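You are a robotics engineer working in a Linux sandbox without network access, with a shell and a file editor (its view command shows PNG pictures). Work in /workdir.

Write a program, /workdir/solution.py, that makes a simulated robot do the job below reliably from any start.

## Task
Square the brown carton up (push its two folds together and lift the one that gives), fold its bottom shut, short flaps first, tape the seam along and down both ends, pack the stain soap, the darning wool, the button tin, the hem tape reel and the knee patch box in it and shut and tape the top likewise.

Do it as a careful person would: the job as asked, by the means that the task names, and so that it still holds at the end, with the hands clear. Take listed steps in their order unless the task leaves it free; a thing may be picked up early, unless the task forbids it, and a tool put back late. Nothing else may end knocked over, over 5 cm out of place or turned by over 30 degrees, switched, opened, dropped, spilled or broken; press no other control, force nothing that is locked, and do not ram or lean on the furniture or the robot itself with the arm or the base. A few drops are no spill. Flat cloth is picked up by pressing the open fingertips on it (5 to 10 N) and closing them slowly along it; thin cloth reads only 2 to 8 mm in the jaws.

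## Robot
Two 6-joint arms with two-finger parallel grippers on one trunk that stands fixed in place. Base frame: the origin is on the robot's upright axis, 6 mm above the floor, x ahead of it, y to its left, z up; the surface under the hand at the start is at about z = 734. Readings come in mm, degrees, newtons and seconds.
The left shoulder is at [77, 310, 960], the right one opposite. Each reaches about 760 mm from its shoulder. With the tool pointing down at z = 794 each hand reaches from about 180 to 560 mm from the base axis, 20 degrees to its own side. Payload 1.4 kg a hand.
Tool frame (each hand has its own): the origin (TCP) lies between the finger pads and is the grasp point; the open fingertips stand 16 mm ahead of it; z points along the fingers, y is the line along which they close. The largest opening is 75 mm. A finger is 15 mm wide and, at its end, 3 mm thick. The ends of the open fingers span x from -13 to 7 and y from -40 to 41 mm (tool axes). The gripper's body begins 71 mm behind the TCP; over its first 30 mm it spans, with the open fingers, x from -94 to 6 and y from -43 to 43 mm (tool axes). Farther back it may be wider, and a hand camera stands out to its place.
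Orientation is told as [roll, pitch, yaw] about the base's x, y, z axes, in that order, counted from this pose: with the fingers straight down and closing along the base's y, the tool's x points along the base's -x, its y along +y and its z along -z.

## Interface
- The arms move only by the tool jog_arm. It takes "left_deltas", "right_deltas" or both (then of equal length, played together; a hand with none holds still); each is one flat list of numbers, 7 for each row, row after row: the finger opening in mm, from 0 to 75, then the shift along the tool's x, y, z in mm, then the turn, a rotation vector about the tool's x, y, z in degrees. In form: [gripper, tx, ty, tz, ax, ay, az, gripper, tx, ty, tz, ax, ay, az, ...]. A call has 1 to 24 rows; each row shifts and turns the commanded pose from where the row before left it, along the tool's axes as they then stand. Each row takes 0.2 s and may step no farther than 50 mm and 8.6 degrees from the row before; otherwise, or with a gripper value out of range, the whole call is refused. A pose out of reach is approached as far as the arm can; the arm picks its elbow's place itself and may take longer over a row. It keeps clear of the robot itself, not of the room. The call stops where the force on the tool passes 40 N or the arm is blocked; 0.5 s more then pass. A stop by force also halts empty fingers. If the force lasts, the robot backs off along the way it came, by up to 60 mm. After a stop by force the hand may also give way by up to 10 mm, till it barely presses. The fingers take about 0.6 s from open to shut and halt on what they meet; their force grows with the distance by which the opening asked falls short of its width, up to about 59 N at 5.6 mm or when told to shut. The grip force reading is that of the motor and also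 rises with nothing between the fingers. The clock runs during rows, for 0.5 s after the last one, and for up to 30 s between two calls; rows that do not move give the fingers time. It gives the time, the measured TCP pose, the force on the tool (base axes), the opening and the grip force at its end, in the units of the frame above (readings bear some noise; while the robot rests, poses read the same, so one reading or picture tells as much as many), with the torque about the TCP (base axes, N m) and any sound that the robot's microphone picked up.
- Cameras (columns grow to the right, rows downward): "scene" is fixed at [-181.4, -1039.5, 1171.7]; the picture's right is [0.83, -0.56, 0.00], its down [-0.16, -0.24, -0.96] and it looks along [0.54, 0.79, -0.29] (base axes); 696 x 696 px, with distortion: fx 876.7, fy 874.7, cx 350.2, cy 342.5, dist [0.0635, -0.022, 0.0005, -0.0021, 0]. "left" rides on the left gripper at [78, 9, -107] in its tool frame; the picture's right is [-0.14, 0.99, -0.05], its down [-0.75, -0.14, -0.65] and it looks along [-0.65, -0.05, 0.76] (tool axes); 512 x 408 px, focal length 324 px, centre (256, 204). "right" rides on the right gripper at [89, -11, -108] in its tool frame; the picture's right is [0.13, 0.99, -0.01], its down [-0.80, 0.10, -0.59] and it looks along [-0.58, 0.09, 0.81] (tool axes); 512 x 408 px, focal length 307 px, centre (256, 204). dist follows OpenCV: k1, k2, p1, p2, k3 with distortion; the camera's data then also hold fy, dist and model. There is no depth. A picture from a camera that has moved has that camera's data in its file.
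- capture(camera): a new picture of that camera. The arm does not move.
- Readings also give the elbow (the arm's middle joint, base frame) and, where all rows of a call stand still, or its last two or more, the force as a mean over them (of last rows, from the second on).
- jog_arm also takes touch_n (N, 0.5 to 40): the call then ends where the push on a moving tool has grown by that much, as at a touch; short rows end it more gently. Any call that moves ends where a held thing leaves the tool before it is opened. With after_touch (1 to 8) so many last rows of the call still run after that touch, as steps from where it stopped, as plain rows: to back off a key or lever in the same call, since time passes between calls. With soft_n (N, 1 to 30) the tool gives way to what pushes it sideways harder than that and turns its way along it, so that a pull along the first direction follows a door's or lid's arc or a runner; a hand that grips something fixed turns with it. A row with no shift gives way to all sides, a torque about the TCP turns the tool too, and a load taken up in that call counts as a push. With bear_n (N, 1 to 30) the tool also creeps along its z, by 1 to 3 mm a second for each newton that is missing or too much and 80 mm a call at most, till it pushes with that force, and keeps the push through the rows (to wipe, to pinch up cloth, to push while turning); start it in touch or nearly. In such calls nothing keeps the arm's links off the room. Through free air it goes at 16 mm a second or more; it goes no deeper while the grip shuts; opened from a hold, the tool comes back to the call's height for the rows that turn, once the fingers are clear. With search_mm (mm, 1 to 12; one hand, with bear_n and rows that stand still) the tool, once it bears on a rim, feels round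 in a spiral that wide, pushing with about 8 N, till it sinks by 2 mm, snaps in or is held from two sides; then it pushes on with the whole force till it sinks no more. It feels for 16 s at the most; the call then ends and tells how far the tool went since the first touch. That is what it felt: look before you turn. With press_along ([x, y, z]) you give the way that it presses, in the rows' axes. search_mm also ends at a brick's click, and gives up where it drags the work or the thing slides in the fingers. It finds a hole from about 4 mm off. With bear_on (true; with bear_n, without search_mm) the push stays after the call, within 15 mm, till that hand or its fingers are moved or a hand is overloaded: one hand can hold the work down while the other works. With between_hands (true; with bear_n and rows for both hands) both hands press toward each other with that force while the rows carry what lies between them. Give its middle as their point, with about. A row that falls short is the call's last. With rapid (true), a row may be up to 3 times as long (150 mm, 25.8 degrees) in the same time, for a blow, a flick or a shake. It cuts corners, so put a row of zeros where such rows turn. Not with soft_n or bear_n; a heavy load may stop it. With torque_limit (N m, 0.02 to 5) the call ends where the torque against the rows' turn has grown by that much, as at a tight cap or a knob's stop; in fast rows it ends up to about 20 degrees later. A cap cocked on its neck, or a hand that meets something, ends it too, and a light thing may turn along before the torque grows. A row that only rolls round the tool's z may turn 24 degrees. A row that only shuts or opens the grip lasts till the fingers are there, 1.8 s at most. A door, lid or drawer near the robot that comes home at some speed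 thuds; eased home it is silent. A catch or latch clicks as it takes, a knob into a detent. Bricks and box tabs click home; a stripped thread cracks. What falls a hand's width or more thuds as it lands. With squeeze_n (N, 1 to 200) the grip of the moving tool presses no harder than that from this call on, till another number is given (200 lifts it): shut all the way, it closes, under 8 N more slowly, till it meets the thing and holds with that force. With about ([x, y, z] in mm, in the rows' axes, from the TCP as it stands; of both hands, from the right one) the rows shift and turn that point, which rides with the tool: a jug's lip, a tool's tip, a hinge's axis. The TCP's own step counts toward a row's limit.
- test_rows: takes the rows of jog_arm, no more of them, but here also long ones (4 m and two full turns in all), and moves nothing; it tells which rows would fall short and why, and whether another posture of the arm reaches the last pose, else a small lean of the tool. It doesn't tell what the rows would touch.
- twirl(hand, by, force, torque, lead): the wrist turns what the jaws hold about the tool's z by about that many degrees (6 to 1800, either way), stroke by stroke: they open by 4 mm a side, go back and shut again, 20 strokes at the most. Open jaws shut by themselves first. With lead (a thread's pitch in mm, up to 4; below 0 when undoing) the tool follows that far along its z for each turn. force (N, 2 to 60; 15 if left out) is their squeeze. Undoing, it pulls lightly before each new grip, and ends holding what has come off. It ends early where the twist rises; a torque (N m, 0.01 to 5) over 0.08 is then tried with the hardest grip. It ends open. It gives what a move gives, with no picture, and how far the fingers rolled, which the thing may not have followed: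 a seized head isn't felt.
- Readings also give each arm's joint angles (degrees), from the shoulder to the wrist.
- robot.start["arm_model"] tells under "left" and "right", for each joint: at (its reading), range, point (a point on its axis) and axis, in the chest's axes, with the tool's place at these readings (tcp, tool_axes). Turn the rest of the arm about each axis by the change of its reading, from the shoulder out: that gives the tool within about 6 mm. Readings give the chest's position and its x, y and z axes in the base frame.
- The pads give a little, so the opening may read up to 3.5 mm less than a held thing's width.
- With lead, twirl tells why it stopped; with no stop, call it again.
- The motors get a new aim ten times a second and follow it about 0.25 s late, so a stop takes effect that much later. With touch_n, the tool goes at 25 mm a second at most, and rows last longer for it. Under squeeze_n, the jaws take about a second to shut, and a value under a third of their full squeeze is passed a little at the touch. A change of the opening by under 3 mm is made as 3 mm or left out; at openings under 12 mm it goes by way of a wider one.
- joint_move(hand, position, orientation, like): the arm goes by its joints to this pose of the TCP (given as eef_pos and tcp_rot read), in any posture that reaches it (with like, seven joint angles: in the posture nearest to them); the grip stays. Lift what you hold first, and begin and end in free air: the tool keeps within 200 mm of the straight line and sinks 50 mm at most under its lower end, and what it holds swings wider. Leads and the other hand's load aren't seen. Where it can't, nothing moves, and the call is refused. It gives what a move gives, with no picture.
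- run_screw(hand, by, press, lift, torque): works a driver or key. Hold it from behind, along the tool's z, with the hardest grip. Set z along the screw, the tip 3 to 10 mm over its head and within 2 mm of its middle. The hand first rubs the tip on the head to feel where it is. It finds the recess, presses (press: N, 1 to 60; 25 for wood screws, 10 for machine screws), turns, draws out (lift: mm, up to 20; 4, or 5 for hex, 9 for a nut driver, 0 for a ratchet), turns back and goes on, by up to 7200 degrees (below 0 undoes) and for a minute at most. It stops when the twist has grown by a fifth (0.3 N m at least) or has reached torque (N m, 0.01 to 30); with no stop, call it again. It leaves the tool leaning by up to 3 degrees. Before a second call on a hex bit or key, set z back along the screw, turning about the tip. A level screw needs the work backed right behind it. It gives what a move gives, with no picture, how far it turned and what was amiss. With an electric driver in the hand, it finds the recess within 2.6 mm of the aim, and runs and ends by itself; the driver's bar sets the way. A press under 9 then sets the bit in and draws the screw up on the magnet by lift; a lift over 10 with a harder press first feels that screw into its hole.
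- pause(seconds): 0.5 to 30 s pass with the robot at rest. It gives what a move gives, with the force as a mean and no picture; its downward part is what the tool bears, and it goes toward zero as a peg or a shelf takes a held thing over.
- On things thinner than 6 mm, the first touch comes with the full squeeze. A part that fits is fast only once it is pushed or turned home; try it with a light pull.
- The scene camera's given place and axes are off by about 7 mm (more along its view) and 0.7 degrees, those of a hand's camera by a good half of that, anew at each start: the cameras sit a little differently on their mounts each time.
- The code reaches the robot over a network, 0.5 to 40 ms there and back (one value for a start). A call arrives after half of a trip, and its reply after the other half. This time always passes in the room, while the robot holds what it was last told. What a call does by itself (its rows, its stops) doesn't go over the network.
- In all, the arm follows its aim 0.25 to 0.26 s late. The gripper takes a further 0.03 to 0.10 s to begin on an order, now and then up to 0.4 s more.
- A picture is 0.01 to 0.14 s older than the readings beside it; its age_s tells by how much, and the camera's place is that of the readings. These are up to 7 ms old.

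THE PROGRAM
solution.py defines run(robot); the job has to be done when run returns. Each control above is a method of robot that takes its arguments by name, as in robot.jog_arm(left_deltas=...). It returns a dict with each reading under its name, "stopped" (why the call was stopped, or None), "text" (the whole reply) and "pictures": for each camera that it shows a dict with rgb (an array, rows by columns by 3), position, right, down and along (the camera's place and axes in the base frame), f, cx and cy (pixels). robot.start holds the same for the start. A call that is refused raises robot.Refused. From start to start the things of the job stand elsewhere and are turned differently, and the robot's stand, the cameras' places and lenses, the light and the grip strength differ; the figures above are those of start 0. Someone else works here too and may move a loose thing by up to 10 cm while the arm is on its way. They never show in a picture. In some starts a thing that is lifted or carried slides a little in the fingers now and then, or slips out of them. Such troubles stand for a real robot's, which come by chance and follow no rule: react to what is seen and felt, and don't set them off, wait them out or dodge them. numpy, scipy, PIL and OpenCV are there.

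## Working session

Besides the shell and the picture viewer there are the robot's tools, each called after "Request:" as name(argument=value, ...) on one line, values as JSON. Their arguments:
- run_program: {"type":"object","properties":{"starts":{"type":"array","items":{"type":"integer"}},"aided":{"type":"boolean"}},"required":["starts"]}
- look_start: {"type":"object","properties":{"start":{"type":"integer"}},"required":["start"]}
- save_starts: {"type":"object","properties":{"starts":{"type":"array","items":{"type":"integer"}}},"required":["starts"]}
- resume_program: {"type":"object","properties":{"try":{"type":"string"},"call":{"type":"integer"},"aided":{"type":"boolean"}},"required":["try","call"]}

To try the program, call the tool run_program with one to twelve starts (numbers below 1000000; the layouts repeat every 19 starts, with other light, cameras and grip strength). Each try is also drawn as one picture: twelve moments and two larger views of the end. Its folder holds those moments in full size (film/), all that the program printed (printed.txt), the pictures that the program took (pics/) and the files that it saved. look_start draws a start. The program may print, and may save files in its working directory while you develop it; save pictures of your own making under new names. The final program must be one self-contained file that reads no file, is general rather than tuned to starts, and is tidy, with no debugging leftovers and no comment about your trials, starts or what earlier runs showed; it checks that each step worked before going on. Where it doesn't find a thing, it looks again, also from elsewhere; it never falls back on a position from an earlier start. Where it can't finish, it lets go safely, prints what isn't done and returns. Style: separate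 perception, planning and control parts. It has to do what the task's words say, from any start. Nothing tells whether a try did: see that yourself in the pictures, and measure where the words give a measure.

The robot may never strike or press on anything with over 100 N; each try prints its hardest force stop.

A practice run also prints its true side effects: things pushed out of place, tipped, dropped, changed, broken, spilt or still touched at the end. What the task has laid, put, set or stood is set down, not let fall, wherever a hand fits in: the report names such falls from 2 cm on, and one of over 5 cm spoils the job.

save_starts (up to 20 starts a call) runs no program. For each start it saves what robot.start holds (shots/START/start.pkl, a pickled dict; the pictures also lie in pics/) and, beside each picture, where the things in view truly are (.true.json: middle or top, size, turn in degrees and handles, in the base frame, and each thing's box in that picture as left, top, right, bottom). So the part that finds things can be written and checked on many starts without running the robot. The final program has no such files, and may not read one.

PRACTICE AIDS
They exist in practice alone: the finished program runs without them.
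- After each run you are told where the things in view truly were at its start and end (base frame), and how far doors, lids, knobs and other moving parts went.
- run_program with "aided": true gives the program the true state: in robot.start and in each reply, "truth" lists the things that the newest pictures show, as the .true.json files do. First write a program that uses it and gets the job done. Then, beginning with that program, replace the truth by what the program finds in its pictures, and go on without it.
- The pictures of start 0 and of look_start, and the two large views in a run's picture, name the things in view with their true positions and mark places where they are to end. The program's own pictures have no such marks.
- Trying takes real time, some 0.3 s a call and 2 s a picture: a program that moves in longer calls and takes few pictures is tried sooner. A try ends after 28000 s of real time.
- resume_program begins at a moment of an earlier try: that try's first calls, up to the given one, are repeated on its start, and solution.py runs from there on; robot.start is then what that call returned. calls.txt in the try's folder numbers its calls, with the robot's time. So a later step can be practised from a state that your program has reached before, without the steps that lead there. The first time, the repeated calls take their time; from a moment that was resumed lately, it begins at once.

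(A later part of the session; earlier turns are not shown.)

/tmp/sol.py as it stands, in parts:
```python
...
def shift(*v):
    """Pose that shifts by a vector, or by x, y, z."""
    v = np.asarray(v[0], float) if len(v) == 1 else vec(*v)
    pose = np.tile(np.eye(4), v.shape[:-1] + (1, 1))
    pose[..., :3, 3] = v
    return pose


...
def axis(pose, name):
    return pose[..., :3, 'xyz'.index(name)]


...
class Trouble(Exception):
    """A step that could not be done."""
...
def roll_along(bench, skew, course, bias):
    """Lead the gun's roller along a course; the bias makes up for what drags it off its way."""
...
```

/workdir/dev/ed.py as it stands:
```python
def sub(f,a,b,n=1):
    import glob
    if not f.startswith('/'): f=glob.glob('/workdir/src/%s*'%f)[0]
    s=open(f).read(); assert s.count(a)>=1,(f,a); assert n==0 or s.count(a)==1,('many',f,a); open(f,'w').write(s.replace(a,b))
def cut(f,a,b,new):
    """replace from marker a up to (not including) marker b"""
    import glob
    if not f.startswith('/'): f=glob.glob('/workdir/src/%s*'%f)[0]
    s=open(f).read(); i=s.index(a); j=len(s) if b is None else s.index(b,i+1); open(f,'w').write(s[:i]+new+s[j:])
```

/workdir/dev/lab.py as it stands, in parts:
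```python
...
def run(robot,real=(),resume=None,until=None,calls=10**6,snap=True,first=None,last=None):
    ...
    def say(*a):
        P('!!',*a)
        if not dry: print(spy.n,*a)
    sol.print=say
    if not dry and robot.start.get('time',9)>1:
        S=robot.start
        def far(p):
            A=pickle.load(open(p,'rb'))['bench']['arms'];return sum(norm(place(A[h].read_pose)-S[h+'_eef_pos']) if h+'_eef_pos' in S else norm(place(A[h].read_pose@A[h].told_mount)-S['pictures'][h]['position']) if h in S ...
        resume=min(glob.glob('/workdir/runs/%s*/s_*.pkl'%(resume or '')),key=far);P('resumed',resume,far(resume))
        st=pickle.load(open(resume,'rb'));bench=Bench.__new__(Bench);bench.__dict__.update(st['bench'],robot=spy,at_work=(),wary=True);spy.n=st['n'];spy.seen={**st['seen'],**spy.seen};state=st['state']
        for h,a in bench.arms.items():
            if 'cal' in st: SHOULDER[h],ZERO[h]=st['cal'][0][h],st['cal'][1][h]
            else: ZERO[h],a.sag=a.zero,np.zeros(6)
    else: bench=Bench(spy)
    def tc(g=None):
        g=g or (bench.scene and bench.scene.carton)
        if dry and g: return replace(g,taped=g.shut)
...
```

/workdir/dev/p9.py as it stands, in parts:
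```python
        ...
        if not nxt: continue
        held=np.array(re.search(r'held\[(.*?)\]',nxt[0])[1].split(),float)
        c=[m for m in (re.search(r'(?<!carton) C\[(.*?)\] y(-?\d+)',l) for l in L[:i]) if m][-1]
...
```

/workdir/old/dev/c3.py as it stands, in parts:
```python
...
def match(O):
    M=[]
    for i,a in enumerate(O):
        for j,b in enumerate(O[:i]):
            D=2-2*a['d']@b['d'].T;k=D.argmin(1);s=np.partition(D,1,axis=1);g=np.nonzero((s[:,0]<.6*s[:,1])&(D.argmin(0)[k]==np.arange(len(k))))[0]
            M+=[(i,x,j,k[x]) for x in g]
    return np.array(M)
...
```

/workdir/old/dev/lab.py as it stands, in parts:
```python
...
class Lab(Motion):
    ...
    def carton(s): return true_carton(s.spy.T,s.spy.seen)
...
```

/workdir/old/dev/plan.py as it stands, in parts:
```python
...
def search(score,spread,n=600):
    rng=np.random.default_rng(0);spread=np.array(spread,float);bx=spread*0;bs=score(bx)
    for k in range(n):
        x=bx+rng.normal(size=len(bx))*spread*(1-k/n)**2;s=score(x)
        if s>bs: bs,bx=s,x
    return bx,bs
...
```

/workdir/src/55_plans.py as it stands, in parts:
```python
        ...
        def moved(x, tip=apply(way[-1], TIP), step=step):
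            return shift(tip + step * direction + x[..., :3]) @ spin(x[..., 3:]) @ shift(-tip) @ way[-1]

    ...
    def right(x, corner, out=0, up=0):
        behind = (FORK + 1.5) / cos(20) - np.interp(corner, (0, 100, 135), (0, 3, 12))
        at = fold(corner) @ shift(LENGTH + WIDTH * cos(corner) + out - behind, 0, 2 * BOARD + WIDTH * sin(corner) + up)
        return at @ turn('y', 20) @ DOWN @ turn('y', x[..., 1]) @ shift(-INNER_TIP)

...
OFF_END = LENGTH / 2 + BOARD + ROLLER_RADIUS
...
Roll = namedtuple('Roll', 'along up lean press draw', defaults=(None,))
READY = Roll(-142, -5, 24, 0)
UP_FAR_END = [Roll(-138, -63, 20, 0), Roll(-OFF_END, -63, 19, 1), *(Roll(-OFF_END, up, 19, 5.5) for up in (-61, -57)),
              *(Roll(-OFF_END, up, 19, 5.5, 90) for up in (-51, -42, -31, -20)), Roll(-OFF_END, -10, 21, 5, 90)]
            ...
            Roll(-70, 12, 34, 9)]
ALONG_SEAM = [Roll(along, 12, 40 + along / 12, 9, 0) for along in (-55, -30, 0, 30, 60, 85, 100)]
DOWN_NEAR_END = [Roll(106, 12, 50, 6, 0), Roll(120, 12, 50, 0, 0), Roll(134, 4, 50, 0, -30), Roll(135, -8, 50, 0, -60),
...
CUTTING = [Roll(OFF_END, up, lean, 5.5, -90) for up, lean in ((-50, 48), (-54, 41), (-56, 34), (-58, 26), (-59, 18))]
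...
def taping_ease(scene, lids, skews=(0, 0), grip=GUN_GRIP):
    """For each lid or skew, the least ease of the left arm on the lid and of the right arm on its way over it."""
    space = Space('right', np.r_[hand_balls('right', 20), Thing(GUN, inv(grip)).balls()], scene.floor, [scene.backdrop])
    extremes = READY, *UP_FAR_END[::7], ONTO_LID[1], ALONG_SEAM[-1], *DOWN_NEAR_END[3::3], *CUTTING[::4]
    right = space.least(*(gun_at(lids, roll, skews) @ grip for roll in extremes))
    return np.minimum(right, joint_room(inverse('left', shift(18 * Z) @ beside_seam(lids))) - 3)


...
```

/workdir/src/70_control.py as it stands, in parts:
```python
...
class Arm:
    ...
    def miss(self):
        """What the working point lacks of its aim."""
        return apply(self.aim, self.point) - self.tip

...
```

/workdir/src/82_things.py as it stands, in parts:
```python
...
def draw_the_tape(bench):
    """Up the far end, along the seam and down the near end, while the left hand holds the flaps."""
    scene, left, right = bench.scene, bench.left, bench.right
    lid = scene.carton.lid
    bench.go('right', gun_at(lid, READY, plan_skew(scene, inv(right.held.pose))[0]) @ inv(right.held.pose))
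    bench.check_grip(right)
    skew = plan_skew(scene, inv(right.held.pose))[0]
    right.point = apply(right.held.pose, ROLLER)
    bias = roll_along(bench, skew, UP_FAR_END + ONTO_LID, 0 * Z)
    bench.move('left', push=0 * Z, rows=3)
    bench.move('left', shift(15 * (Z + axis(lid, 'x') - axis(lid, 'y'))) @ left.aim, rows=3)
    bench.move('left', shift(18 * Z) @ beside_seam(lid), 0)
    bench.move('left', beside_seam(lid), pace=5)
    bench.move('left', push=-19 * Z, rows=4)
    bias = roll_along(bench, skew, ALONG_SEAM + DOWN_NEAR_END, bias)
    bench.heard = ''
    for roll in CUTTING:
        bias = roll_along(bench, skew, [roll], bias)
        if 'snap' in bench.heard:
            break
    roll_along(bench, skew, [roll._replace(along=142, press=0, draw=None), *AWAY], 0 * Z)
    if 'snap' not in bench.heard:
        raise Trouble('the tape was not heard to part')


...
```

Request:
run_program(starts=[126,127,129,132,133], aided=true)

```text
start 126: the program ran to its end; ended at 885 s after 417 calls; force stops 0; side effects: none; picture: runs/080_start126/film.png
truly, at the start (base frame, mm): brown carton middle [501.0, -103.0, 749.0], turned -72.0 degrees; stain soap middle [471.0, 104.0, 767.0], turned 63.0 degrees; brown carton inside top [458.0, -116.0, 826.0], turned -72.0 degrees; darning wool middle [544.0, 156.0, 773.0], turned -100.0 degrees; button tin middle [365.0, 136.0, 767.0], turned 44.0 degrees; hem tape reel middle [462.0, 220.0, 767.0], turned -154.0 degrees; knee patch box middle [366.0, 221.0, 764.0], turned -150.0 degrees; brown carton left bottom flap middle [409.0, -95.0, 756.0], turned to 0.0 degrees (shut 90.0, open 0.0); brown carton front bottom flap middle [416.0, -130.0, 749.0], turned to 0.0 degrees (shut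 90.0, open 0.0); goods board middle [460.0, 156.0, 750.0], turned -99.0 degrees; brown carton left wall middle [490.0, -69.0, 756.0], turned to 2.0 degrees (shut 90.0, open 0.0); brown carton back bottom flap middle [462.0, -272.0, 758.0], turned to 0.0 degrees (shut 90.0, open 0.0); brown carton right bottom flap middle [476.0, -305.0, 752.0], turned to -0.0 degrees (shut 90.0, open 0.0); brown carton back wall middle [547.0, -245.0, 758.0], turned to 178.0 degrees (shut 90.0, open 0.0); brown carton left top flap middle [571.0, -43.0, 756.0], turned to 0.0 degrees (shut 90.0, open 0.0); brown carton front top flap middle [585.0, -75.0, 749.0], turned to 0.0 degrees (shut 90.0, open 0.0)
truly, at the end (base frame, mm): brown carton middle [556.0, -7.0, 890.0], turned 114.0 degrees; brown carton inside top [488.0, -45.0, 934.0], turned 114.0 degrees; button tin middle [365.0, 137.0, 767.0], turned 45.0 degrees; knee patch box middle [365.0, 222.0, 764.0], turned -149.0 degrees; brown carton right wall middle [440.0, 64.0, 909.0], turned to 88.8 degrees (shut 90.0, open 0.0); brown carton right bottom flap middle [458.0, 22.0, 948.0], turned to 90.8 degrees (shut 90.0, open 0.0); brown carton right top flap middle [435.0, 77.0, 826.0], turned to -0.0 degrees (shut 90.0, open 0.0); brown carton back wall middle [414.0, -67.0, 890.0], turned to 91.2 degrees (shut 90.0, open 0.0); brown carton back bottom flap middle [452.0, -59.0, 940.0], turned to 90.2 degrees (shut 90.0, open 0.0); brown carton left bottom flap middle [518.0, -110.0, 923.0], turned to 91.4 degrees (shut 90.0, open 0.0); goods board middle [460.0, 158.0, 750.0], turned -99.0 degrees; brown carton left wall middle [529.0, -138.0, 871.0], turned to 88.8 degrees (shut 90.0, open 0.0); red tape gun middle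 [506.0, -541.0, 776.0], turned 15.0 degrees; brown carton front bottom flap middle [524.0, -31.0, 940.0], turned to 90.4 degrees (shut 90.0, open 0.0); brown carton back top flap middle [408.0, -53.0, 803.0], turned to -0.7 degrees (shut 90.0, open 0.0)
truly, parts that move: brown carton left bottom flap turns from 90 (shut) to 0 (open) degrees: 0 at the start, -0.4 to 152.9 on the way, 91.4 at the end; brown carton front bottom flap turns from 90 (shut) to 0 (open) degrees: 0 at the start, -3.5 to 90.4 on the way, 90.4 at the end; brown carton left wall turns from 90 (shut) to 0 (open) degrees: 2 at the start, 2 to 135 on the way, 88.8 at the end; brown carton back bottom flap turns from 90 (shut) to 0 (open) degrees: 0 at the start, -12.6 to 90.3 on the way, 90.2 at the end; brown carton right bottom flap turns from 90 (shut) to 0 (open) degrees: -0 at the start, -0 to 151 on the way, 90.8 at the end; brown carton back wall turns from 90 (shut) to 0 (open) degrees: 178 at the start, 45 to 178 on the way, 91.2 at the end; brown carton left top flap turns from 90 (shut) to 0 (open) degrees: 0 at the start, 0 to 1.4 on the way, 1.2 at the end; brown carton front top flap turns from 90 (shut) to 0 (open) degrees: 0 at the start, -0.4 to 11.3 on the way, 0.6 at the end
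398 Setback: the tape was not heard to part.
414 Not done: tape the bottom, turn the carton over, pack the goods, fold the top shut, tape the top (the carton was not found).

start 127: the program ran to its end; ended at 1416 s after 671 calls; force stops 0; side effects: none; picture: runs/080_start127/film.png
truly, at the start (base frame, mm): brown carton middle [501.0, -140.0, 747.0], turned -72.0 degrees; stain soap middle [518.0, 117.0, 765.0], turned 118.0 degrees; brown carton inside top [458.0, -154.0, 823.0], turned -72.0 degrees; darning wool middle [416.0, 173.0, 771.0], turned -49.0 degrees; button tin middle [398.0, 89.0, 764.0], turned 53.0 degrees; hem tape reel middle [505.0, 210.0, 765.0], turned -48.0 degrees; knee patch box middle [599.0, 148.0, 762.0], turned 113.0 degrees; brown carton left bottom flap middle [409.0, -132.0, 753.0], turned to 0.0 degrees (shut 90.0, open 0.0); brown carton front bottom flap middle [416.0, -167.0, 747.0], turned to 0.0 degrees (shut 90.0, open 0.0); brown carton left wall middle [490.0, -107.0, 753.0], turned to 2.0 degrees (shut 90.0, open 0.0); brown carton back bottom flap middle [462.0, -310.0, 756.0], turned to 0.0 degrees (shut 90.0, open 0.0); brown carton right bottom flap middle [476.0, -342.0, 749.0], turned to -0.0 degrees (shut 90.0, open 0.0); brown carton left top flap middle [571.0, -81.0, 753.0], turned to 0.0 degrees (shut 90.0, open 0.0); brown carton back wall middle [546.0, -283.0, 756.0], turned to 178.0 degrees (shut 90.0, open 0.0); brown carton front top flap middle [585.0, -113.0, 747.0], turned to 0.0 degrees (shut 90.0, open 0.0); brown carton right wall middle [557.0, -316.0, 749.0], turned to 2.0 degrees (shut 90.0, open 0.0)
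truly, at the end (base frame, mm): brown carton middle [511.0, -184.0, 797.0], turned -88.0 degrees; darning wool middle [401.0, -183.0, 771.0], turned 0.0 degrees; button tin middle [396.0, -183.0, 804.0], turned -24.0 degrees; knee patch box middle [464.0, -190.0, 791.0], turned 92.0 degrees; brown carton back top flap middle [357.0, -196.0, 886.0], turned to -1.4 degrees (shut 90.0, open 0.0); brown carton right top flap middle [439.0, -303.0, 882.0], turned to -1.5 degrees (shut 90.0, open 0.0); brown carton left top flap middle [430.0, -78.0, 882.0], turned to -0.8 degrees (shut 90.0, open 0.0); brown carton back wall middle [358.0, -196.0, 797.0], turned to 92.5 degrees (shut 90.0, open 0.0); brown carton right wall middle [439.0, -302.0, 797.0], turned to 87.5 degrees (shut 90.0, open 0.0); brown carton front top flap middle [512.0, -184.0, 886.0], turned to -1.5 degrees (shut 90.0, open 0.0); brown carton left wall middle [430.0, -78.0, 797.0], turned to 87.5 degrees (shut 90.0, open 0.0); brown carton back bottom flap middle [396.0, -195.0, 747.0], turned to 90.1 degrees (shut 90.0, open 0.0); brown carton right bottom flap middle [436.0, -264.0, 751.0], turned to 89.8 degrees (shut 90.0, open 0.0); brown carton front bottom flap middle [473.0, -185.0, 747.0], turned to 90.1 degrees (shut 90.0, open 0.0); goods board middle [512.0, 145.0, 748.0], turned -87.0 degrees; red tape gun middle [517.0, -525.0, 774.0], turned 5.0 degrees
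truly, parts that move: brown carton left bottom flap turns from 90 (shut) to 0 (open) degrees: 0 at the start, -2.1 to 152.3 on the way, 89.8 at the end; brown carton front bottom flap turns from 90 (shut) to 0 (open) degrees: 0 at the start, -2.9 to 90.5 on the way, 90.1 at the end; brown carton left wall turns from 90 (shut) to 0 (open) degrees: 2 at the start, 2 to 135 on the way, 87.5 at the end; brown carton back bottom flap turns from 90 (shut) to 0 (open) degrees: 0 at the start, -14.8 to 90.4 on the way, 90.1 at the end; brown carton right bottom flap turns from 90 (shut) to 0 (open) degrees: -0 at the start, -0 to 152.6 on the way, 89.8 at the end; brown carton left top flap turns from 90 (shut) to 0 (open) degrees: 0 at the start, -1.4 to 0.8 on the way, -0.8 at the end; brown carton back wall turns from 90 (shut) to 0 (open) degrees: 178 at the start, 45 to 178 on the way, 92.5 at the end; brown carton front top flap turns from 90 (shut) to 0 (open) degrees: 0 at the start, -2.6 to 2.2 on the way, -1.5 at the end
523 Setback: a move was cut short (stopped in row 5 (right hand): the held thing left the tool; the commanded pose is now the measured one).

start 129: the program ran to its end; ended at 1450 s after 689 calls; force stops 0; side effects: none; picture: runs/080_start129/film.png
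truly, at the start (base frame, mm): brown carton middle [484.0, -26.0, 741.0], turned -86.0 degrees; stain soap middle [343.0, 260.0, 759.0], turned 78.0 degrees; brown carton inside top [440.0, -29.0, 817.0], turned -86.0 degrees; darning wool middle [426.0, 162.0, 765.0], turned -152.0 degrees; button tin middle [346.0, 158.0, 758.0], turned -164.0 degrees; hem tape reel middle [425.0, 247.0, 759.0], turned 105.0 degrees; knee patch box middle [516.0, 197.0, 756.0], turned -19.0 degrees; brown carton left bottom flap middle [397.0, 3.0, 747.0], turned to 0.0 degrees (shut 90.0, open 0.0); brown carton front bottom flap middle [396.0, -33.0, 741.0], turned to 0.0 degrees (shut 90.0, open 0.0); brown carton back bottom flap middle [407.0, -182.0, 750.0], turned to 0.0 degrees (shut 90.0, open 0.0); brown carton left wall middle [481.0, 9.0, 747.0], turned to 2.0 degrees (shut 90.0, open 0.0); goods board middle [433.0, 205.0, 742.0], turned -84.0 degrees; brown carton right bottom flap middle [414.0, -217.0, 743.0], turned to -0.0 degrees (shut 90.0, open 0.0); brown carton back wall middle [496.0, -175.0, 750.0], turned to 178.0 degrees (shut 90.0, open 0.0); brown carton right wall middle [498.0, -211.0, 743.0], turned to 2.0 degrees (shut 90.0, open 0.0); brown carton left top flap middle [566.0, 16.0, 747.0], turned to 0.0 degrees (shut 90.0, open 0.0)
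truly, at the end (base frame, mm): brown carton middle [510.0, -178.0, 791.0], turned -83.0 degrees; button tin middle [385.0, -185.0, 797.0], turned 132.0 degrees; hem tape reel middle [470.0, -214.0, 759.0], turned 20.0 degrees; knee patch box middle [463.0, -175.0, 785.0], turned -82.0 degrees; brown carton back top flap middle [357.0, -201.0, 880.0], turned to -1.3 degrees (shut 90.0, open 0.0); brown carton right top flap middle [447.0, -302.0, 876.0], turned to -1.4 degrees (shut 90.0, open 0.0); brown carton left top flap middle [420.0, -80.0, 876.0], turned to 1.5 degrees (shut 90.0, open 0.0); brown carton back wall middle [358.0, -201.0, 791.0], turned to 91.8 degrees (shut 90.0, open 0.0); brown carton right wall middle [447.0, -301.0, 791.0], turned to 88.2 degrees (shut 90.0, open 0.0); brown carton front top flap middle [510.0, -178.0, 880.0], turned to -0.4 degrees (shut 90.0, open 0.0); brown carton left wall middle [420.0, -79.0, 791.0], turned to 88.2 degrees (shut 90.0, open 0.0); brown carton back bottom flap middle [396.0, -196.0, 741.0], turned to 90.2 degrees (shut 90.0, open 0.0); brown carton right bottom flap middle [442.0, -263.0, 744.0], turned to 89.9 degrees (shut 90.0, open 0.0); goods board middle [433.0, 205.0, 742.0], turned -84.0 degrees; red tape gun middle [547.0, -471.0, 768.0], turned 3.0 degrees
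truly, parts that move: brown carton left bottom flap turns from 90 (shut) to 0 (open) degrees: 0 at the start, 0 to 154.7 on the way, 89.9 at the end; brown carton front bottom flap turns from 90 (shut) to 0 (open) degrees: 0 at the start, -5.5 to 90.5 on the way, 90.2 at the end; brown carton back bottom flap turns from 90 (shut) to 0 (open) degrees: 0 at the start, -9.9 to 90.4 on the way, 90.2 at the end; brown carton left wall turns from 90 (shut) to 0 (open) degrees: 2 at the start, 2 to 135 on the way, 88.2 at the end; brown carton right bottom flap turns from 90 (shut) to 0 (open) degrees: -0 at the start, -0 to 153 on the way, 89.9 at the end; brown carton back wall turns from 90 (shut) to 0 (open) degrees: 178 at the start, 45 to 178 on the way, 91.8 at the end; brown carton right wall turns from 90 (shut) to 0 (open) degrees: 2 at the start, 2 to 135 on the way, 88.2 at the end; brown carton left top flap turns from 90 (shut) to 0 (open) degrees: 0 at the start, -1.4 to 3 on the way, 1.5 at the end
230 Setback: the fingers missed the flap.

start 132: the program ran to its end; ended at 1464 s after 669 calls; force stops 0; side effects: none; picture: runs/080_start132/film.png
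truly, at the start (base frame, mm): brown carton middle [436.0, -278.0, 745.0], turned -91.0 degrees; stain soap middle [422.0, 54.0, 763.0], turned -92.0 degrees; brown carton inside top [391.0, -277.0, 822.0], turned -91.0 degrees; darning wool middle [478.0, -37.0, 769.0], turned -136.0 degrees; button tin middle [393.0, -18.0, 763.0], turned 170.0 degrees; hem tape reel middle [502.0, 55.0, 763.0], turned 165.0 degrees; knee patch box middle [588.0, -9.0, 760.0], turned 116.0 degrees; brown carton left bottom flap middle [351.0, -242.0, 752.0], turned to 0.0 degrees (shut 90.0, open 0.0); brown carton front bottom flap middle [347.0, -277.0, 745.0], turned to 0.0 degrees (shut 90.0, open 0.0); brown carton left wall middle [436.0, -243.0, 752.0], turned to 2.0 degrees (shut 90.0, open 0.0); brown carton back bottom flap middle [345.0, -427.0, 754.0], turned to 0.0 degrees (shut 90.0, open 0.0); brown carton back wall middle [434.0, -428.0, 754.0], turned to 178.0 degrees (shut 90.0, open 0.0); brown carton right bottom flap middle [349.0, -462.0, 748.0], turned to -0.0 degrees (shut 90.0, open 0.0); brown carton left top flap middle [521.0, -244.0, 752.0], turned to 0.0 degrees (shut 90.0, open 0.0); brown carton front top flap middle [525.0, -279.0, 745.0], turned to 0.0 degrees (shut 90.0, open 0.0); brown carton right wall middle [434.0, -463.0, 748.0], turned to 2.0 degrees (shut 90.0, open 0.0)
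truly, at the end (base frame, mm): brown carton middle [355.0, -274.0, 796.0], turned 94.0 degrees; darning wool middle [402.0, -259.0, 769.0], turned -176.0 degrees; button tin middle [390.0, -270.0, 802.0], turned -85.0 degrees; knee patch box middle [459.0, -264.0, 790.0], turned 95.0 degrees; brown carton front top flap middle [355.0, -274.0, 885.0], turned to 0.2 degrees (shut 90.0, open 0.0); brown carton left top flap middle [440.0, -378.0, 881.0], turned to -1.5 degrees (shut 90.0, open 0.0); brown carton right top flap middle [423.0, -153.0, 881.0], turned to -1.2 degrees (shut 90.0, open 0.0); brown carton left wall middle [440.0, -377.0, 796.0], turned to 87.5 degrees (shut 90.0, open 0.0); brown carton back top flap middle [508.0, -256.0, 885.0], turned to -1.0 degrees (shut 90.0, open 0.0); brown carton front bottom flap middle [393.0, -271.0, 745.0], turned to 90.2 degrees (shut 90.0, open 0.0); brown carton left bottom flap middle [435.0, -339.0, 749.0], turned to 89.9 degrees (shut 90.0, open 0.0); brown carton right wall middle [423.0, -154.0, 796.0], turned to 87.5 degrees (shut 90.0, open 0.0); brown carton back wall middle [508.0, -256.0, 796.0], turned to 92.5 degrees (shut 90.0, open 0.0); goods board middle [498.0, 5.0, 746.0], turned -102.0 degrees; red tape gun middle [325.0, -656.0, 772.0], turned -16.0 degrees
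truly, parts that move: brown carton left bottom flap turns from 90 (shut) to 0 (open) degrees: 0 at the start, 0 to 153.4 on the way, 89.9 at the end; brown carton front bottom flap turns from 90 (shut) to 0 (open) degrees: 0 at the start, -2.7 to 90.4 on the way, 90.2 at the end; brown carton left wall turns from 90 (shut) to 0 (open) degrees: 2 at the start, 2 to 135 on the way, 87.5 at the end; brown carton back bottom flap turns from 90 (shut) to 0 (open) degrees: 0 at the start, -15 to 90.4 on the way, 90.2 at the end; brown carton back wall turns from 90 (shut) to 0 (open) degrees: 178 at the start, 45 to 178 on the way, 92.5 at the end; brown carton right bottom flap turns from 90 (shut) to 0 (open) degrees: -0 at the start, -0 to 151.9 on the way, 89.9 at the end; brown carton left top flap turns from 90 (shut) to 0 (open) degrees: 0 at the start, -1.9 to 0 on the way, -1.5 at the end; brown carton front top flap turns from 90 (shut) to 0 (open) degrees: 0 at the start, -0.3 to 1.6 on the way, 0.2 at the end
311 Setback: the fingers did not get round the tape gun.
604 Setback: the hem tape reel was not found.

start 133: the program ran to its end; ended at 1428 s after 649 calls; force stops 0; side effects: hem tape reel was let fall 2 cm into its place; picture: runs/080_start133/film.png
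truly, at the start (base frame, mm): brown carton middle [496.0, -139.0, 751.0], turned -72.0 degrees; stain soap middle [551.0, 109.0, 769.0], turned -174.0 degrees; brown carton inside top [454.0, -152.0, 828.0], turned -72.0 degrees; darning wool middle [459.0, 69.0, 775.0], turned 110.0 degrees; button tin middle [356.0, 53.0, 769.0], turned -112.0 degrees; hem tape reel middle [458.0, 171.0, 769.0], turned 121.0 degrees; knee patch box middle [358.0, 139.0, 766.0], turned -122.0 degrees; brown carton left bottom flap middle [405.0, -131.0, 757.0], turned to 0.0 degrees (shut 90.0, open 0.0); brown carton front bottom flap middle [412.0, -166.0, 751.0], turned to 0.0 degrees (shut 90.0, open 0.0); brown carton left wall middle [486.0, -105.0, 757.0], turned to 2.0 degrees (shut 90.0, open 0.0); brown carton back bottom flap middle [458.0, -308.0, 760.0], turned to 0.0 degrees (shut 90.0, open 0.0); brown carton right bottom flap middle [472.0, -341.0, 753.0], turned to -0.0 degrees (shut 90.0, open 0.0); brown carton back wall middle [542.0, -281.0, 760.0], turned to 178.0 degrees (shut 90.0, open 0.0); brown carton left top flap middle [567.0, -79.0, 757.0], turned to 0.0 degrees (shut 90.0, open 0.0); brown carton front top flap middle [581.0, -111.0, 751.0], turned to 0.0 degrees (shut 90.0, open 0.0); brown carton right wall middle [553.0, -315.0, 753.0], turned to 2.0 degrees (shut 90.0, open 0.0)
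truly, at the end (base frame, mm): brown carton middle [498.0, -180.0, 801.0], turned -84.0 degrees; stain soap middle [450.0, -137.0, 770.0], turned 9.0 degrees; darning wool middle [397.0, -185.0, 775.0], turned -176.0 degrees; button tin middle [384.0, -192.0, 808.0], turned 31.0 degrees; knee patch box middle [454.0, -179.0, 795.0], turned -85.0 degrees; brown carton back top flap middle [346.0, -201.0, 890.0], turned to -0.9 degrees (shut 90.0, open 0.0); brown carton right top flap middle [434.0, -302.0, 886.0], turned to -0.1 degrees (shut 90.0, open 0.0); brown carton left top flap middle [410.0, -78.0, 886.0], turned to -1.5 degrees (shut 90.0, open 0.0); brown carton back wall middle [346.0, -201.0, 801.0], turned to 91.9 degrees (shut 90.0, open 0.0); brown carton right wall middle [434.0, -302.0, 801.0], turned to 88.1 degrees (shut 90.0, open 0.0); brown carton front top flap middle [499.0, -180.0, 890.0], turned to -0.5 degrees (shut 90.0, open 0.0); brown carton left wall middle [410.0, -79.0, 801.0], turned to 88.1 degrees (shut 90.0, open 0.0); brown carton right bottom flap middle [429.0, -264.0, 755.0], turned to 89.9 degrees (shut 90.0, open 0.0); goods board middle [462.0, 111.0, 752.0], turned -86.0 degrees; red tape gun middle [495.0, -556.0, 778.0], turned -7.0 degrees
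truly, parts that move: brown carton left bottom flap turns from 90 (shut) to 0 (open) degrees: 0 at the start, -0.3 to 154.3 on the way, 89.9 at the end; brown carton front bottom flap turns from 90 (shut) to 0 (open) degrees: 0 at the start, -4.3 to 90.5 on the way, 90.2 at the end; brown carton left wall turns from 90 (shut) to 0 (open) degrees: 2 at the start, 2 to 135 on the way, 88.1 at the end; brown carton back bottom flap turns from 90 (shut) to 0 (open) degrees: 0 at the start, -9.3 to 90.4 on the way, 90.2 at the end; brown carton right bottom flap turns from 90 (shut) to 0 (open) degrees: -0 at the start, -0.1 to 153.7 on the way, 89.9 at the end; brown carton back wall turns from 90 (shut) to 0 (open) degrees: 178 at the start, 45 to 178 on the way, 91.9 at the end; brown carton left top flap turns from 90 (shut) to 0 (open) degrees: 0 at the start, -1.5 to 0.7 on the way, -1.5 at the end; brown carton front top flap turns from 90 (shut) to 0 (open) degrees: 0 at the start, -1 to 2.6 on the way, -0.5 at the end
```

```bash
cd /workdir; dev/g 080 126 300 398 'hold|roll_al|draw|heard|find_held' 150 | sed 's/roll_alo:7[0-9]//; s/ g22//; s/heard: //' | grep -v "\['rip'\]" | head -70; grep -m3 "rip" runs/080_start126/log.txt
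```

```text
324 hold:86 C[488 -137 874] y178 u[91 53 91 57] L[489 -142 966] m[-3 2 -6] F[0 0 -1] g66
325 hold:89 C[488 -135 874] y178 u[91 90 91 90] L[491 -144 933] m[-5 4 -14] F[0 0 -16] g21
326 hold:90 L[490 -145 935] m[-5 6 -16] F[0 0 -21] g21
341 == find_held [611 -143 1070] y1 
342  R[627 -137 856] m[-4 -6 -2] F[-1 -1 5] held[-2 7 -6]
343  C[488 -136 874] y178 u[91 90 91 90] R[623 -136 860] m[-13 -7 -6] F[-3 -2 6] held[2 2 -7]
344  C[480 -138 874] y179 u[91 90 91 90] R[611 -138 860] m[-1 -5 -4] F[-6 -2 5] held[0 4 -8]
345  C[479 -138 874] y179 u[91 90 91 90] R[609 -142 862] m[1 -1 -2] F[-5 -1 5] held[0 5 -7]
346  R[607 -144 874] m[3 1 -8] F[-4 0 6] held[-1 6 -7]
347  R[608 -144 877] m[3 1 -2] F[-5 0 6] held[-2 6 -7]
348  C[479 -137 874] y179 u[91 90 91 90] R[607 -146 891] m[3 2 -5] F[-4 1 5] held[-4 9 -7]
349  R[609 -147 893] m[2 4 4] F[-4 2 4] held[-6 10 -7]
350  C[479 -136 874] y179 u[91 90 92 90] R[605 -141 908] m[6 -3 -1] F[-4 1 6] held[-2 6 -7]
351  R[609 -140 922] m[2 -3 0] F[1 0 6] held[0 7 -7]
352  R[606 -136 945] m[0 -8 -6] F[0 -1 7] held[5 3 -5]
353  R[583 -135 941] m[11 -8 0] F[-1 -1 6] held[7 1 -5]
354  R[593 -143 927] m[-4 0 2] F[-3 -2 4] held[7 2 -4]
355  R[593 -162 908] m[-7 19 21] F[-5 -1 2] held[7 1 -3]
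356  C[479 -137 874] y179 u[91 90 92 90] R[595 -163 903] m[-25 21 27] F[-7 -1 1] held[8 -1 -3]
357  C[462 -137 874] y179 u[91 90 92 90] R[575 -164 902] m[-20 23 28] F[-9 0 3] held[9 -1 -3]
358  R[575 -164 902] m[-19 23 28] F[-7 1 3] held[9 -1 -3]
359 draw:105 L[493 -143 935] m[-7 3 -16] F[-1 0 -7] g21
360 draw:106 C[435 -126 874] y177 u[91 90 92 90] L[466 -132 935] m[5 8 -1] F[2 0 -3] g21
  # 361 ['snap']
361 draw:107 C[472 -34 897] y118 t15 u[91 90 92 90] l[0 1 1 3] L[531 -63 945] m[-3 -20 -8] F[3 -5 -3] g0
362 draw:108 C[477 -31 895] y115 t13 u[91 90 92 90] L[541 -59 943] m[-13 -24 -24] F[6 -10 -9] g0
363 draw:109 C[476 -30 894] y114 t13 u[91 90 92 90] L[539 -60 938] m[-12 -23 -19] F[5 -8 -27] g0
364  R[519 -175 876] m[21 34 54] F[-5 4 4] held[6 -4 -5]
365  R[504 -181 874] m[11 41 57] F[-4 4 2] held[7 -6 -3]
366  R[480 -191 876] m[6 52 55] F[-4 5 2] held[7 -6 -3]
367  C[479 -28 894] y113 t13 u[91 90 92 90] l[0 1 1 4] R[395 -179 847] m[61 40 85] F[-1 4 5] held[5 -5 -3]
368  C[479 -29 894] y114 t13 u[91 90 92 90] l[0 1 1 4] R[342 -157 843] m[84 20 89] F[-2 -1 8] held[6 -3 -4]
369  R[314 -157 842] m[86 20 90] F[-1 0 6] held[6 -2 -3]
370  R[290 -157 838] m[96 21 95] F[0 1 4] held[6 -2 -3]
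371  C[479 -30 894] y114 t13 u[91 90 92 90] l[0 1 1 4] R[305 -153 852] m[75 16 81] F[1 2 4] held[7 -2 -3]
372  C[479 -30 894] y114 t13 u[91 90 92 90] l[0 1 1 4] R[329 -139 893] m[37 3 40] F[0 1 6] held[8 -1 -1]
373  C[479 -30 894] y114 t13 u[91 90 92 90] l[0 1 1 5] R[336 -136 909] m[15 1 16] F[-1 0 6] held[8 -1 1]
374  R[351 -134 915] m[-1 -1 -2] F[-2 -1 5] held[8 -1 2]
375  C[479 -30 894] y115 t13 u[91 90 92 90] l[0 1 1 5] R[379 -141 923] m[-19 5 -14] F[-3 -4 5] held[8 -1 4]
376  R[392 -154 922] m[-32 18 -16] F[-1 -2 4] held[9 -2 4]
377  R[392 -157 908] m[-32 22 -16] F[-1 -1 3] held[8 -1 4]
378  R[393 -155 896] m[-33 20 -15] F[-1 -1 3] held[9 -2 3]
379  R[394 -156 886] m[-34 21 -16] F[-2 -2 4] held[9 -2 3]
380  R[403 -161 882] m[-44 26 -15] F[-2 -1 6] held[7 -2 2]
381  C[479 -31 894] y115 t13 u[91 90 92 90] l[0 1 1 5] R[411 -161 880] m[-51 26 -15] F[-1 0 4] held[7 -3 1]
382  R[419 -158 878] m[-60 23 -16] F[0 0 4] held[7 -2 0]
383  C[485 -31 893] y118 t12 u[91 90 92 90] l[0 1 1 11] R[424 -157 873] m[-65 22 -11] F[1 1 3] held[6 -3 -1]
384  R[342 -137 859] m[1 3 3] F[0 0 5] held[5 -2 -5]
385  R[343 -131 935] m[-2 -3 -4] F[-2 -1 5] held[8 -2 0]
386  R[385 -138 979] m[1 2 1] F[-1 0 4] held[7 -1 0]
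390 == find_held [331 -143 1182] y-11 
!! Setback: the tape was not heard to part.
  # 350 ['heard: rip']
  # 354 ['heard: rip']
```

```bash
cd /workdir; cat > dev/tapes.py <<'E'
"""true roller position relative to the true lid along each taping pass: dev/py dev/tapes.py RUNGLOB idx,idx,..."""
import glob,sys,re,numpy as np
N=lambda s:np.array([float(x) for x in s.split()])
idx=eval('['+sys.argv[2]+']');comp=(sys.argv[3:]+['xz'])[0]
for d in sorted(glob.glob('/workdir/runs/%s'%sys.argv[1])):
    C=None;rows=[];P=[]
    for l in open(d+'/log.txt'):
        m=re.match(r'\d+ \w+:\d+ C\[(.*?)\] y(-?\d+)',l)
        if m: C=N(m[1]);yaw=np.radians((float(m[2])+90)%180+90)
        if 'roll_alo' in l:
            h=re.search(r'held\[(.*?)\]',l);p=N(re.search(r'R\[(.*?)\]',l)[1])+(N(h[1]) if h else 0)-C
            rows.append((p[0]*np.cos(yaw)+p[1]*np.sin(yaw),-p[0]*np.sin(yaw)+p[1]*np.cos(yaw),p[2]-52.5,C[0]))
        elif l.startswith('MARK') and rows: P.append(np.array(rows));rows=[]
    for R in P+([np.array(rows)] if rows else []):
        if len(R)>max(idx): print(d[-12:].replace('_start',':'),'slid %d'%(R[8,3]-R[0,3]),' '.join(','.join('%d'%R[i,'xyz'.index(c)] for c in comp) for i in idx))
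E
dev/py dev/tapes.py '07[67]*' 2,3,9,10,11,12,13,15; dev/py dev/tapes.py '080*' 2,3,10,11,12,13,14,16
```

```text
076:110 slid 1 -130,-51 -125,-34 -97,11 -96,12 -97,11 -94,11 -77,11 -57,11
076:110 slid 0 -127,-54 -126,-35 -92,12 -90,11 -91,11 -89,10 -72,11 -56,10
076:111 slid -1 -129,-57 -124,-39 -95,11 -92,11 -92,10 -86,10 -69,10 -54,10
076:111 slid -1 -125,-59 -121,-36 -89,12 -91,11 -91,11 -86,10 -69,10 -55,10
076:112 slid 0 -127,-49 -123,-33 -93,11 -91,10 -92,11 -89,10 -70,10 -53,10
076:112 slid 0 -126,-51 -123,-35 -86,14 -85,11 -85,11 -82,11 -64,11 -50,10
076:113 slid 0 -129,-57 -125,-45 -91,13 -91,10 -91,10 -89,10 -68,10 -54,9
076:113 slid 0 -126,-55 -124,-30 -90,14 -86,11 -86,11 -86,10 -67,10 -51,10
076:114 slid -1 -127,-45 -124,-32 -93,14 -90,10 -92,11 -89,11 -73,10 -56,9
076:114 slid -1 -126,-58 -122,-37 -93,12 -91,11 -91,11 -90,10 -72,10 -59,10
076:115 slid 0 -128,-50 -124,-36 -89,13 -90,11 -90,11 -88,11 -67,10 -53,11
076:115 slid 0 -125,-55 -124,-42 -92,12 -91,11 -90,11 -87,11 -70,10 -54,11
076:116 slid 0 -129,-53 -124,-31 -95,12 -93,11 -94,11 -89,10 -73,10 -59,10
076:117 slid 0 -129,-56 -126,-46 -92,11 -91,11 -91,10 -85,11 -66,10 -57,10
077:118 slid -7 -133,-62 -127,-50 -120,22 -94,15 -92,11 -92,11 -89,10 -74,11
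077:118 slid 0 -130,-60 -126,-44 -119,22 -91,16 -89,12 -90,12 -84,11 -69,11
077:119 slid 0 -130,-57 -127,-47 -113,25 -87,16 -83,11 -82,11 -79,10 -64,10
077:119 slid 0 -127,-61 -122,-38 -119,20 -92,13 -90,10 -90,10 -88,10 -67,10
077:119 slid -1 -129,-68 -125,-50 -117,23 -92,17 -87,11 -86,10 -83,9 -69,10
077:120 slid 0 -129,-60 -127,-45 -118,20 -94,13 -91,11 -92,11 -90,11 -70,10
077:120 slid 0 -127,-58 -124,-48 -114,23 -88,18 -81,11 -82,11 -77,11 -62,10
077:122 slid 0 -129,-55 -125,-41 -111,24 -86,18 -80,11 -81,11 -77,11 -64,10
077:122 slid 0 -128,-60 -124,-44 -114,23 -88,15 -82,10 -84,11 -81,10 -65,10
077:123 slid -1 -130,-60 -129,-53 -118,22 -92,15 -90,10 -90,12 -86,10 -68,10
077:124 slid 0 -130,-63 -128,-52 -112,21 -86,12 -82,11 -82,11 -80,10 -64,10
077:124 slid 0 -126,-64 -122,-49 -115,19 -87,11 -85,10 -85,11 -80,11 -63,11
077:125 slid 0 -129,-55 -126,-42 -113,21 -89,14 -85,11 -85,11 -84,10 -70,10
080:126 slid -9 -130,-74 -129,-71 -131,13 -110,9 -121,-3 -121,-21 -124,-26 -122,-27
080:127 slid -18 -131,-66 -124,-67 -134,23 -105,12 -105,10 -105,10 -104,10 -83,10
080:129 slid 0 -129,-59 -127,-54 -122,25 -95,16 -91,11 -93,12 -89,11 -69,11
080:132 slid -8 -130,-68 -127,-68 -123,18 -98,11 -99,10 -100,10 -93,10 -77,10
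080:133 slid 0 -131,-60 -128,-53 -118,22 -93,14 -90,11 -90,10 -86,10 -69,11
```

```bash
cd /workdir; cat > /tmp/e.py <<'E'
from ed import *
cut('55','UP_FAR_END = [','ALONG_SEAM =','''UP_FAR_END = [Roll(-138, -49, 20, 0), Roll(-OFF_END, -49, 19, 1), Roll(-OFF_END, -48, 19, 5.5),
              *(Roll(-OFF_END, up, 19, 5.5, 90) for up in (-42, -31, -20)), Roll(-OFF_END, -10, 21, 5, 90)]
ROUND_CORNER = [Roll(-OFF_END, 5, 23, 0, 90), Roll(-120, 24, 26, 0, 80), Roll(-103, 27, 28, 0, 45),
                Roll(-97, 12, 30, 2, 0), Roll(-95, 12, 30, 8, 0)]
ONTO_LID = [Roll(-83, 12, 32, 9, 0), Roll(-70, 12, 34, 9, 0), Roll(-70, 12, 34, 9)]
''')
sub('55','*UP_FAR_END[::7], ONTO_LID[1]','*UP_FAR_END[::5], ROUND_CORNER[1]')
sub('82','''    bias = roll_along(bench, skew, UP_FAR_END + ONTO_LID, 0 * Z)
''','''    bench.heard = ''
    bias = roll_along(bench, skew, UP_FAR_END + ROUND_CORNER, 0 * Z)
    if right.miss[2] > 14:      # the roller has slipped off the corner, so the carton stands nearer
        scene.carton = scene.carton.moved(shift(15 * axis(lid, 'x')) @ scene.carton.pose)
        bias = roll_along(bench, skew, ROUND_CORNER, 0 * Z)
    bias = roll_along(bench, skew, ONTO_LID, bias)
    if 'snap' in bench.heard:
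        raise Trouble('the tape parted too soon')
''')
sub('82','''    bench.heard = ''
    for roll in CUTTING:''','''    for roll in CUTTING:''')
E
dev/py /tmp/e.py; grep -A2 "^UP_FAR" old/src_ctx12/55_plans.py; grep -n "MARK.*\(hem\|knee\)" runs/080_start133/log.txt runs/077_start119/log.txt runs/080_start132/log.txt| cut -d: -f1,3 | cut -c6-55 | tr '\n' ';'
```

```text
UP_FAR_END = [Roll(-138, -51, 20, 0), Roll(-OFF_END, -51, 19, 1), Roll(-OFF_END, -51, 19, 5.5),
              *(Roll(-OFF_END, up, 19, 5.5, 90) for up in (-42, -31, -20)), Roll(-OFF_END, -10, 21, 5, 90)]
ONTO_LID = [Roll(-OFF_END, 5, 23, 0, 90), Roll(-120, 22, 26, 0, 80), Roll(-108, 24, 28, 0, 45),
080_start133/log.txt:MARK 544 hem tape reel sim 11;080_start133/log.txt:MARK 563 hem tape reel sim 12;080_start133/log.txt:MARK 577 hem tape reel sim 12;080_start133/log.txt:MARK 592 knee patch box sim 1;080_start133/log.txt:MARK 613 knee patch box sim 1;080_start133/log.txt:MARK 628 knee patch box sim 1;077_start119/log.txt:MARK 641 hem tape reel sim 12;077_start119/log.txt:MARK 663 hem tape reel sim 13;077_start119/log.txt:MARK 677 hem tape reel sim 13;077_start119/log.txt:MARK 694 hem tape reel sim 14;077_start119/log.txt:MARK 711 knee patch box sim 1;077_start119/log.txt:MARK 732 knee patch box sim 1;077_start119/log.txt:MARK 746 knee patch box sim 1;080_start132/log.txt:MARK 535 hem tape reel sim 11;080_start132/log.txt:MARK 559 hem tape reel sim 12;080_start132/log.txt:MARK 573 hem tape reel sim 12;080_start132/log.txt:MARK 594 hem tape reel sim 12;080_start132/log.txt:MARK 610 hem tape reel sim 13;080_start132/log.txt:MARK 614 knee patch box sim 1;080_start132/log.txt:MARK 636 knee patch box sim 1;080_start132/log.txt:MARK 650 knee patch box sim 1;
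```

```bash
cd /workdir; f(){ dev/g $@ | sed -E 's/ u\[[-0-9 ]+\]//' ; }; f 080 133 577 592; echo;  f 077 119 677 708 'lay_|held|stillre|true'; echo; f 080 132 573 612 'lay_|==|true|!!';  f 080 132 300 311 'take|==|true'; grep -A1 "== find_thing" runs/080_start133/log.txt | grep true | awk '$3<-100' | tail -12 | tr -d '\n'
```

```text
577 take:28 R[417 68 836] m[-2 -3 -1] F[1 1 -4] g47 held[1 0 3]
MARK 577 hem tape reel
579 go:48 C[418 -190 801] y95 R[453 -222 969] m[0 1 -2] F[1 0 -1] g47 held[0 2 4]
580 == find_held [452 -219 973] y-84 
      true [451 -216 981] y-83 was [451 -218 977] y-83
581 == stillre C[418 -189 797] y95 t1 
      true C[418 -190 801] y95
582 go:48 R[454 -227 971] m[1 -1 -2] F[1 0 -2] g47 held[0 4 9]
584 lay_down:34 C[418 -191 802] y95 R[453 -228 797] m[2 0 -2] F[2 0 -4] g47 held[1 3 8]
585 lay_down:36 C[418 -191 802] y95 R[459 -229 784] m[-4 1 -15] F[4 0 -9] g47 held[2 3 9]
586 lay_down:38 C[418 -191 801] y96 R[460 -229 784] m[-5 1 -15] F[3 0 -12] g47 held[2 4 9]
587 lay_down:44 C[418 -191 802] y95 R[457 -227 787] m[-2 -1 -3] F[1 0 -4] g47 held[1 4 9]
588 lay_down:46 C[422 -191 802] y96 R[458 -227 789] m[-3 -1 -5] F[2 0 -5] g58
590 lay_down:47 C[422 -191 801] y96 R[456 -226 973] m[-2 -2 -3] F[1 0 -3] g58
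591 go:48 R[453 -238 942] m[0 -1 -1] F[0 0 0] g75
592 == find_thing [456 -218 766] y-84 
      true [459 -218 770] y-85
MARK 592 knee patch box

677 take:28 R[377 83 819] m[0 0 0] F[0 0 -1] g48 held[3 1 2]
678 == find_held [377 82 825] y119 
      true [382 79 831] y119 was [379 78 829] y119
682 go:48 C[424 -199 786] y96 R[461 -237 951] m[-1 1 0] F[0 0 0] g48 held[-2 4 8]
      true C[424 -199 786] y96
684 go:48 R[462 -236 958] m[-4 1 -6] F[1 0 -2] g48 held[-1 3 10]
685 lay_down:34 R[461 -235 778] m[0 0 -1] F[1 0 -1] g48 held[1 3 9]
686 lay_down:36 C[424 -199 786] y96 R[468 -235 771] m[-8 1 -20] F[4 1 -10] g48 held[1 3 10]
687 lay_down:38 R[468 -235 770] m[-8 1 -18] F[3 0 -12] g48 held[2 3 10]
688 lay_down:41 C[423 -199 786] y96 R[464 -239 952] m[-6 4 -1] F[0 1 0] g48 held[-2 4 8]
691 go:48 C[424 -199 786] y96 R[263 -294 994] m[-1 0 -1] F[-1 1 3] g48 held[-2 -1 5]
      true C[424 -199 786] y96
695 == find_held [261 -292 999] y60 
      true [258 -294 1005] y60 was [260 -293 1000] y60
698 go:48 C[423 -199 786] y96 R[461 -233 951] m[-3 -1 0] F[0 0 0] g48 held[-1 6 9]
      true C[423 -199 786] y96
700 go:48 R[463 -233 953] m[-5 0 -1] F[0 0 0] g48 held[-2 4 10]
702 lay_down:34 R[460 -233 777] m[0 2 -1] F[0 0 -1] g48 held[2 4 10]
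703 lay_down:36 C[424 -199 786] y96 R[467 -233 769] m[-7 1 -18] F[4 1 -10] g48 held[2 3 11]
704 lay_down:38 C[424 -199 786] y96 R[468 -233 769] m[-8 1 -17] F[3 1 -12] g48 held[1 3 11]
705 lay_down:44 R[463 -234 771] m[-3 2 -2] F[0 1 -1] g48 held[1 4 9]
706 lay_down:46 C[425 -199 786] y97 R[463 -234 772] m[-3 3 -3] F[0 1 -2] g58
708 lay_down:47 R[462 -234 951] m[-4 1 1] F[0 0 0] g58

576 == find_held [459 -310 968] y-86 
      true [459 -308 973] y-86 was [459 -309 968] y-86
577 == stillre C[425 -267 792] y-86 
      true C[425 -266 796] y-85
580 lay_down:34 C[425 -267 796] y-85 R[464 -312 786] m[1 2 0] F[1 0 -3] g48 held[3 1 6]
581 lay_down:36 C[428 -265 796] y-86 R[467 -311 778] m[-2 1 -16] F[4 0 -11] g48 held[3 1 6]
582 lay_down:38 R[469 -312 778] m[-4 1 -16] F[4 0 -13] g48 held[1 2 5]
583 lay_down:44 R[467 -311 778] m[-3 1 0] F[0 0 -1] g48 held[3 2 6]
584 lay_down:46 C[431 -265 796] y-86 R[466 -310 779] m[-2 0 0] F[0 0 -2] g58
586 lay_down:47 R[461 -313 960] m[-1 0 2] F[0 0 1] g58
588 == find_thing None 
      true [472 -293 764] y-86
592 == find_thing None 
      true [472 -293 764] y-86
594 == find_thing None 
      true [472 -293 764] y-86
598 == find_thing None 
      true [472 -293 764] y-86
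602 == find_thing None 
      true [472 -293 764] y-86
604 == find_thing None 
      true [472 -293 764] y-86
!! Setback: the hem tape reel was not found.
608 == find_carton C[429 -266 789] y-86 t1 
      true C[431 -265 796] y-86
610 == find_thing [583 -8 756] y-64 
      true [588 -9 760] y-64
301 == find_thing [314 -649 770] y-15 
      true [318 -653 772] y-9
303 == stillre [316 -646 771] y-20 
      true [318 -653 772] y-9
304 take:14 R[277 -650 795] m[-2 1 -6] F[1 -1 -2] g55
305 take:15 R[277 -651 795] m[-2 1 -6] F[0 -1 -2] g55
306 take:16 R[293 -683 793] m[-18 34 -39] F[1 -1 -9] g55
307 take:17 R[293 -684 792] m[-18 34 -38] F[2 -1 -11] g55
      true [485 -549 778] y-8      true [485 -549 778] y-8      true [451 -137 770] y98      true [394 -185 775] y94      true [392 -193 808] y98      true [459 -218 770] y-85      true [454 -179 795] y-85
```

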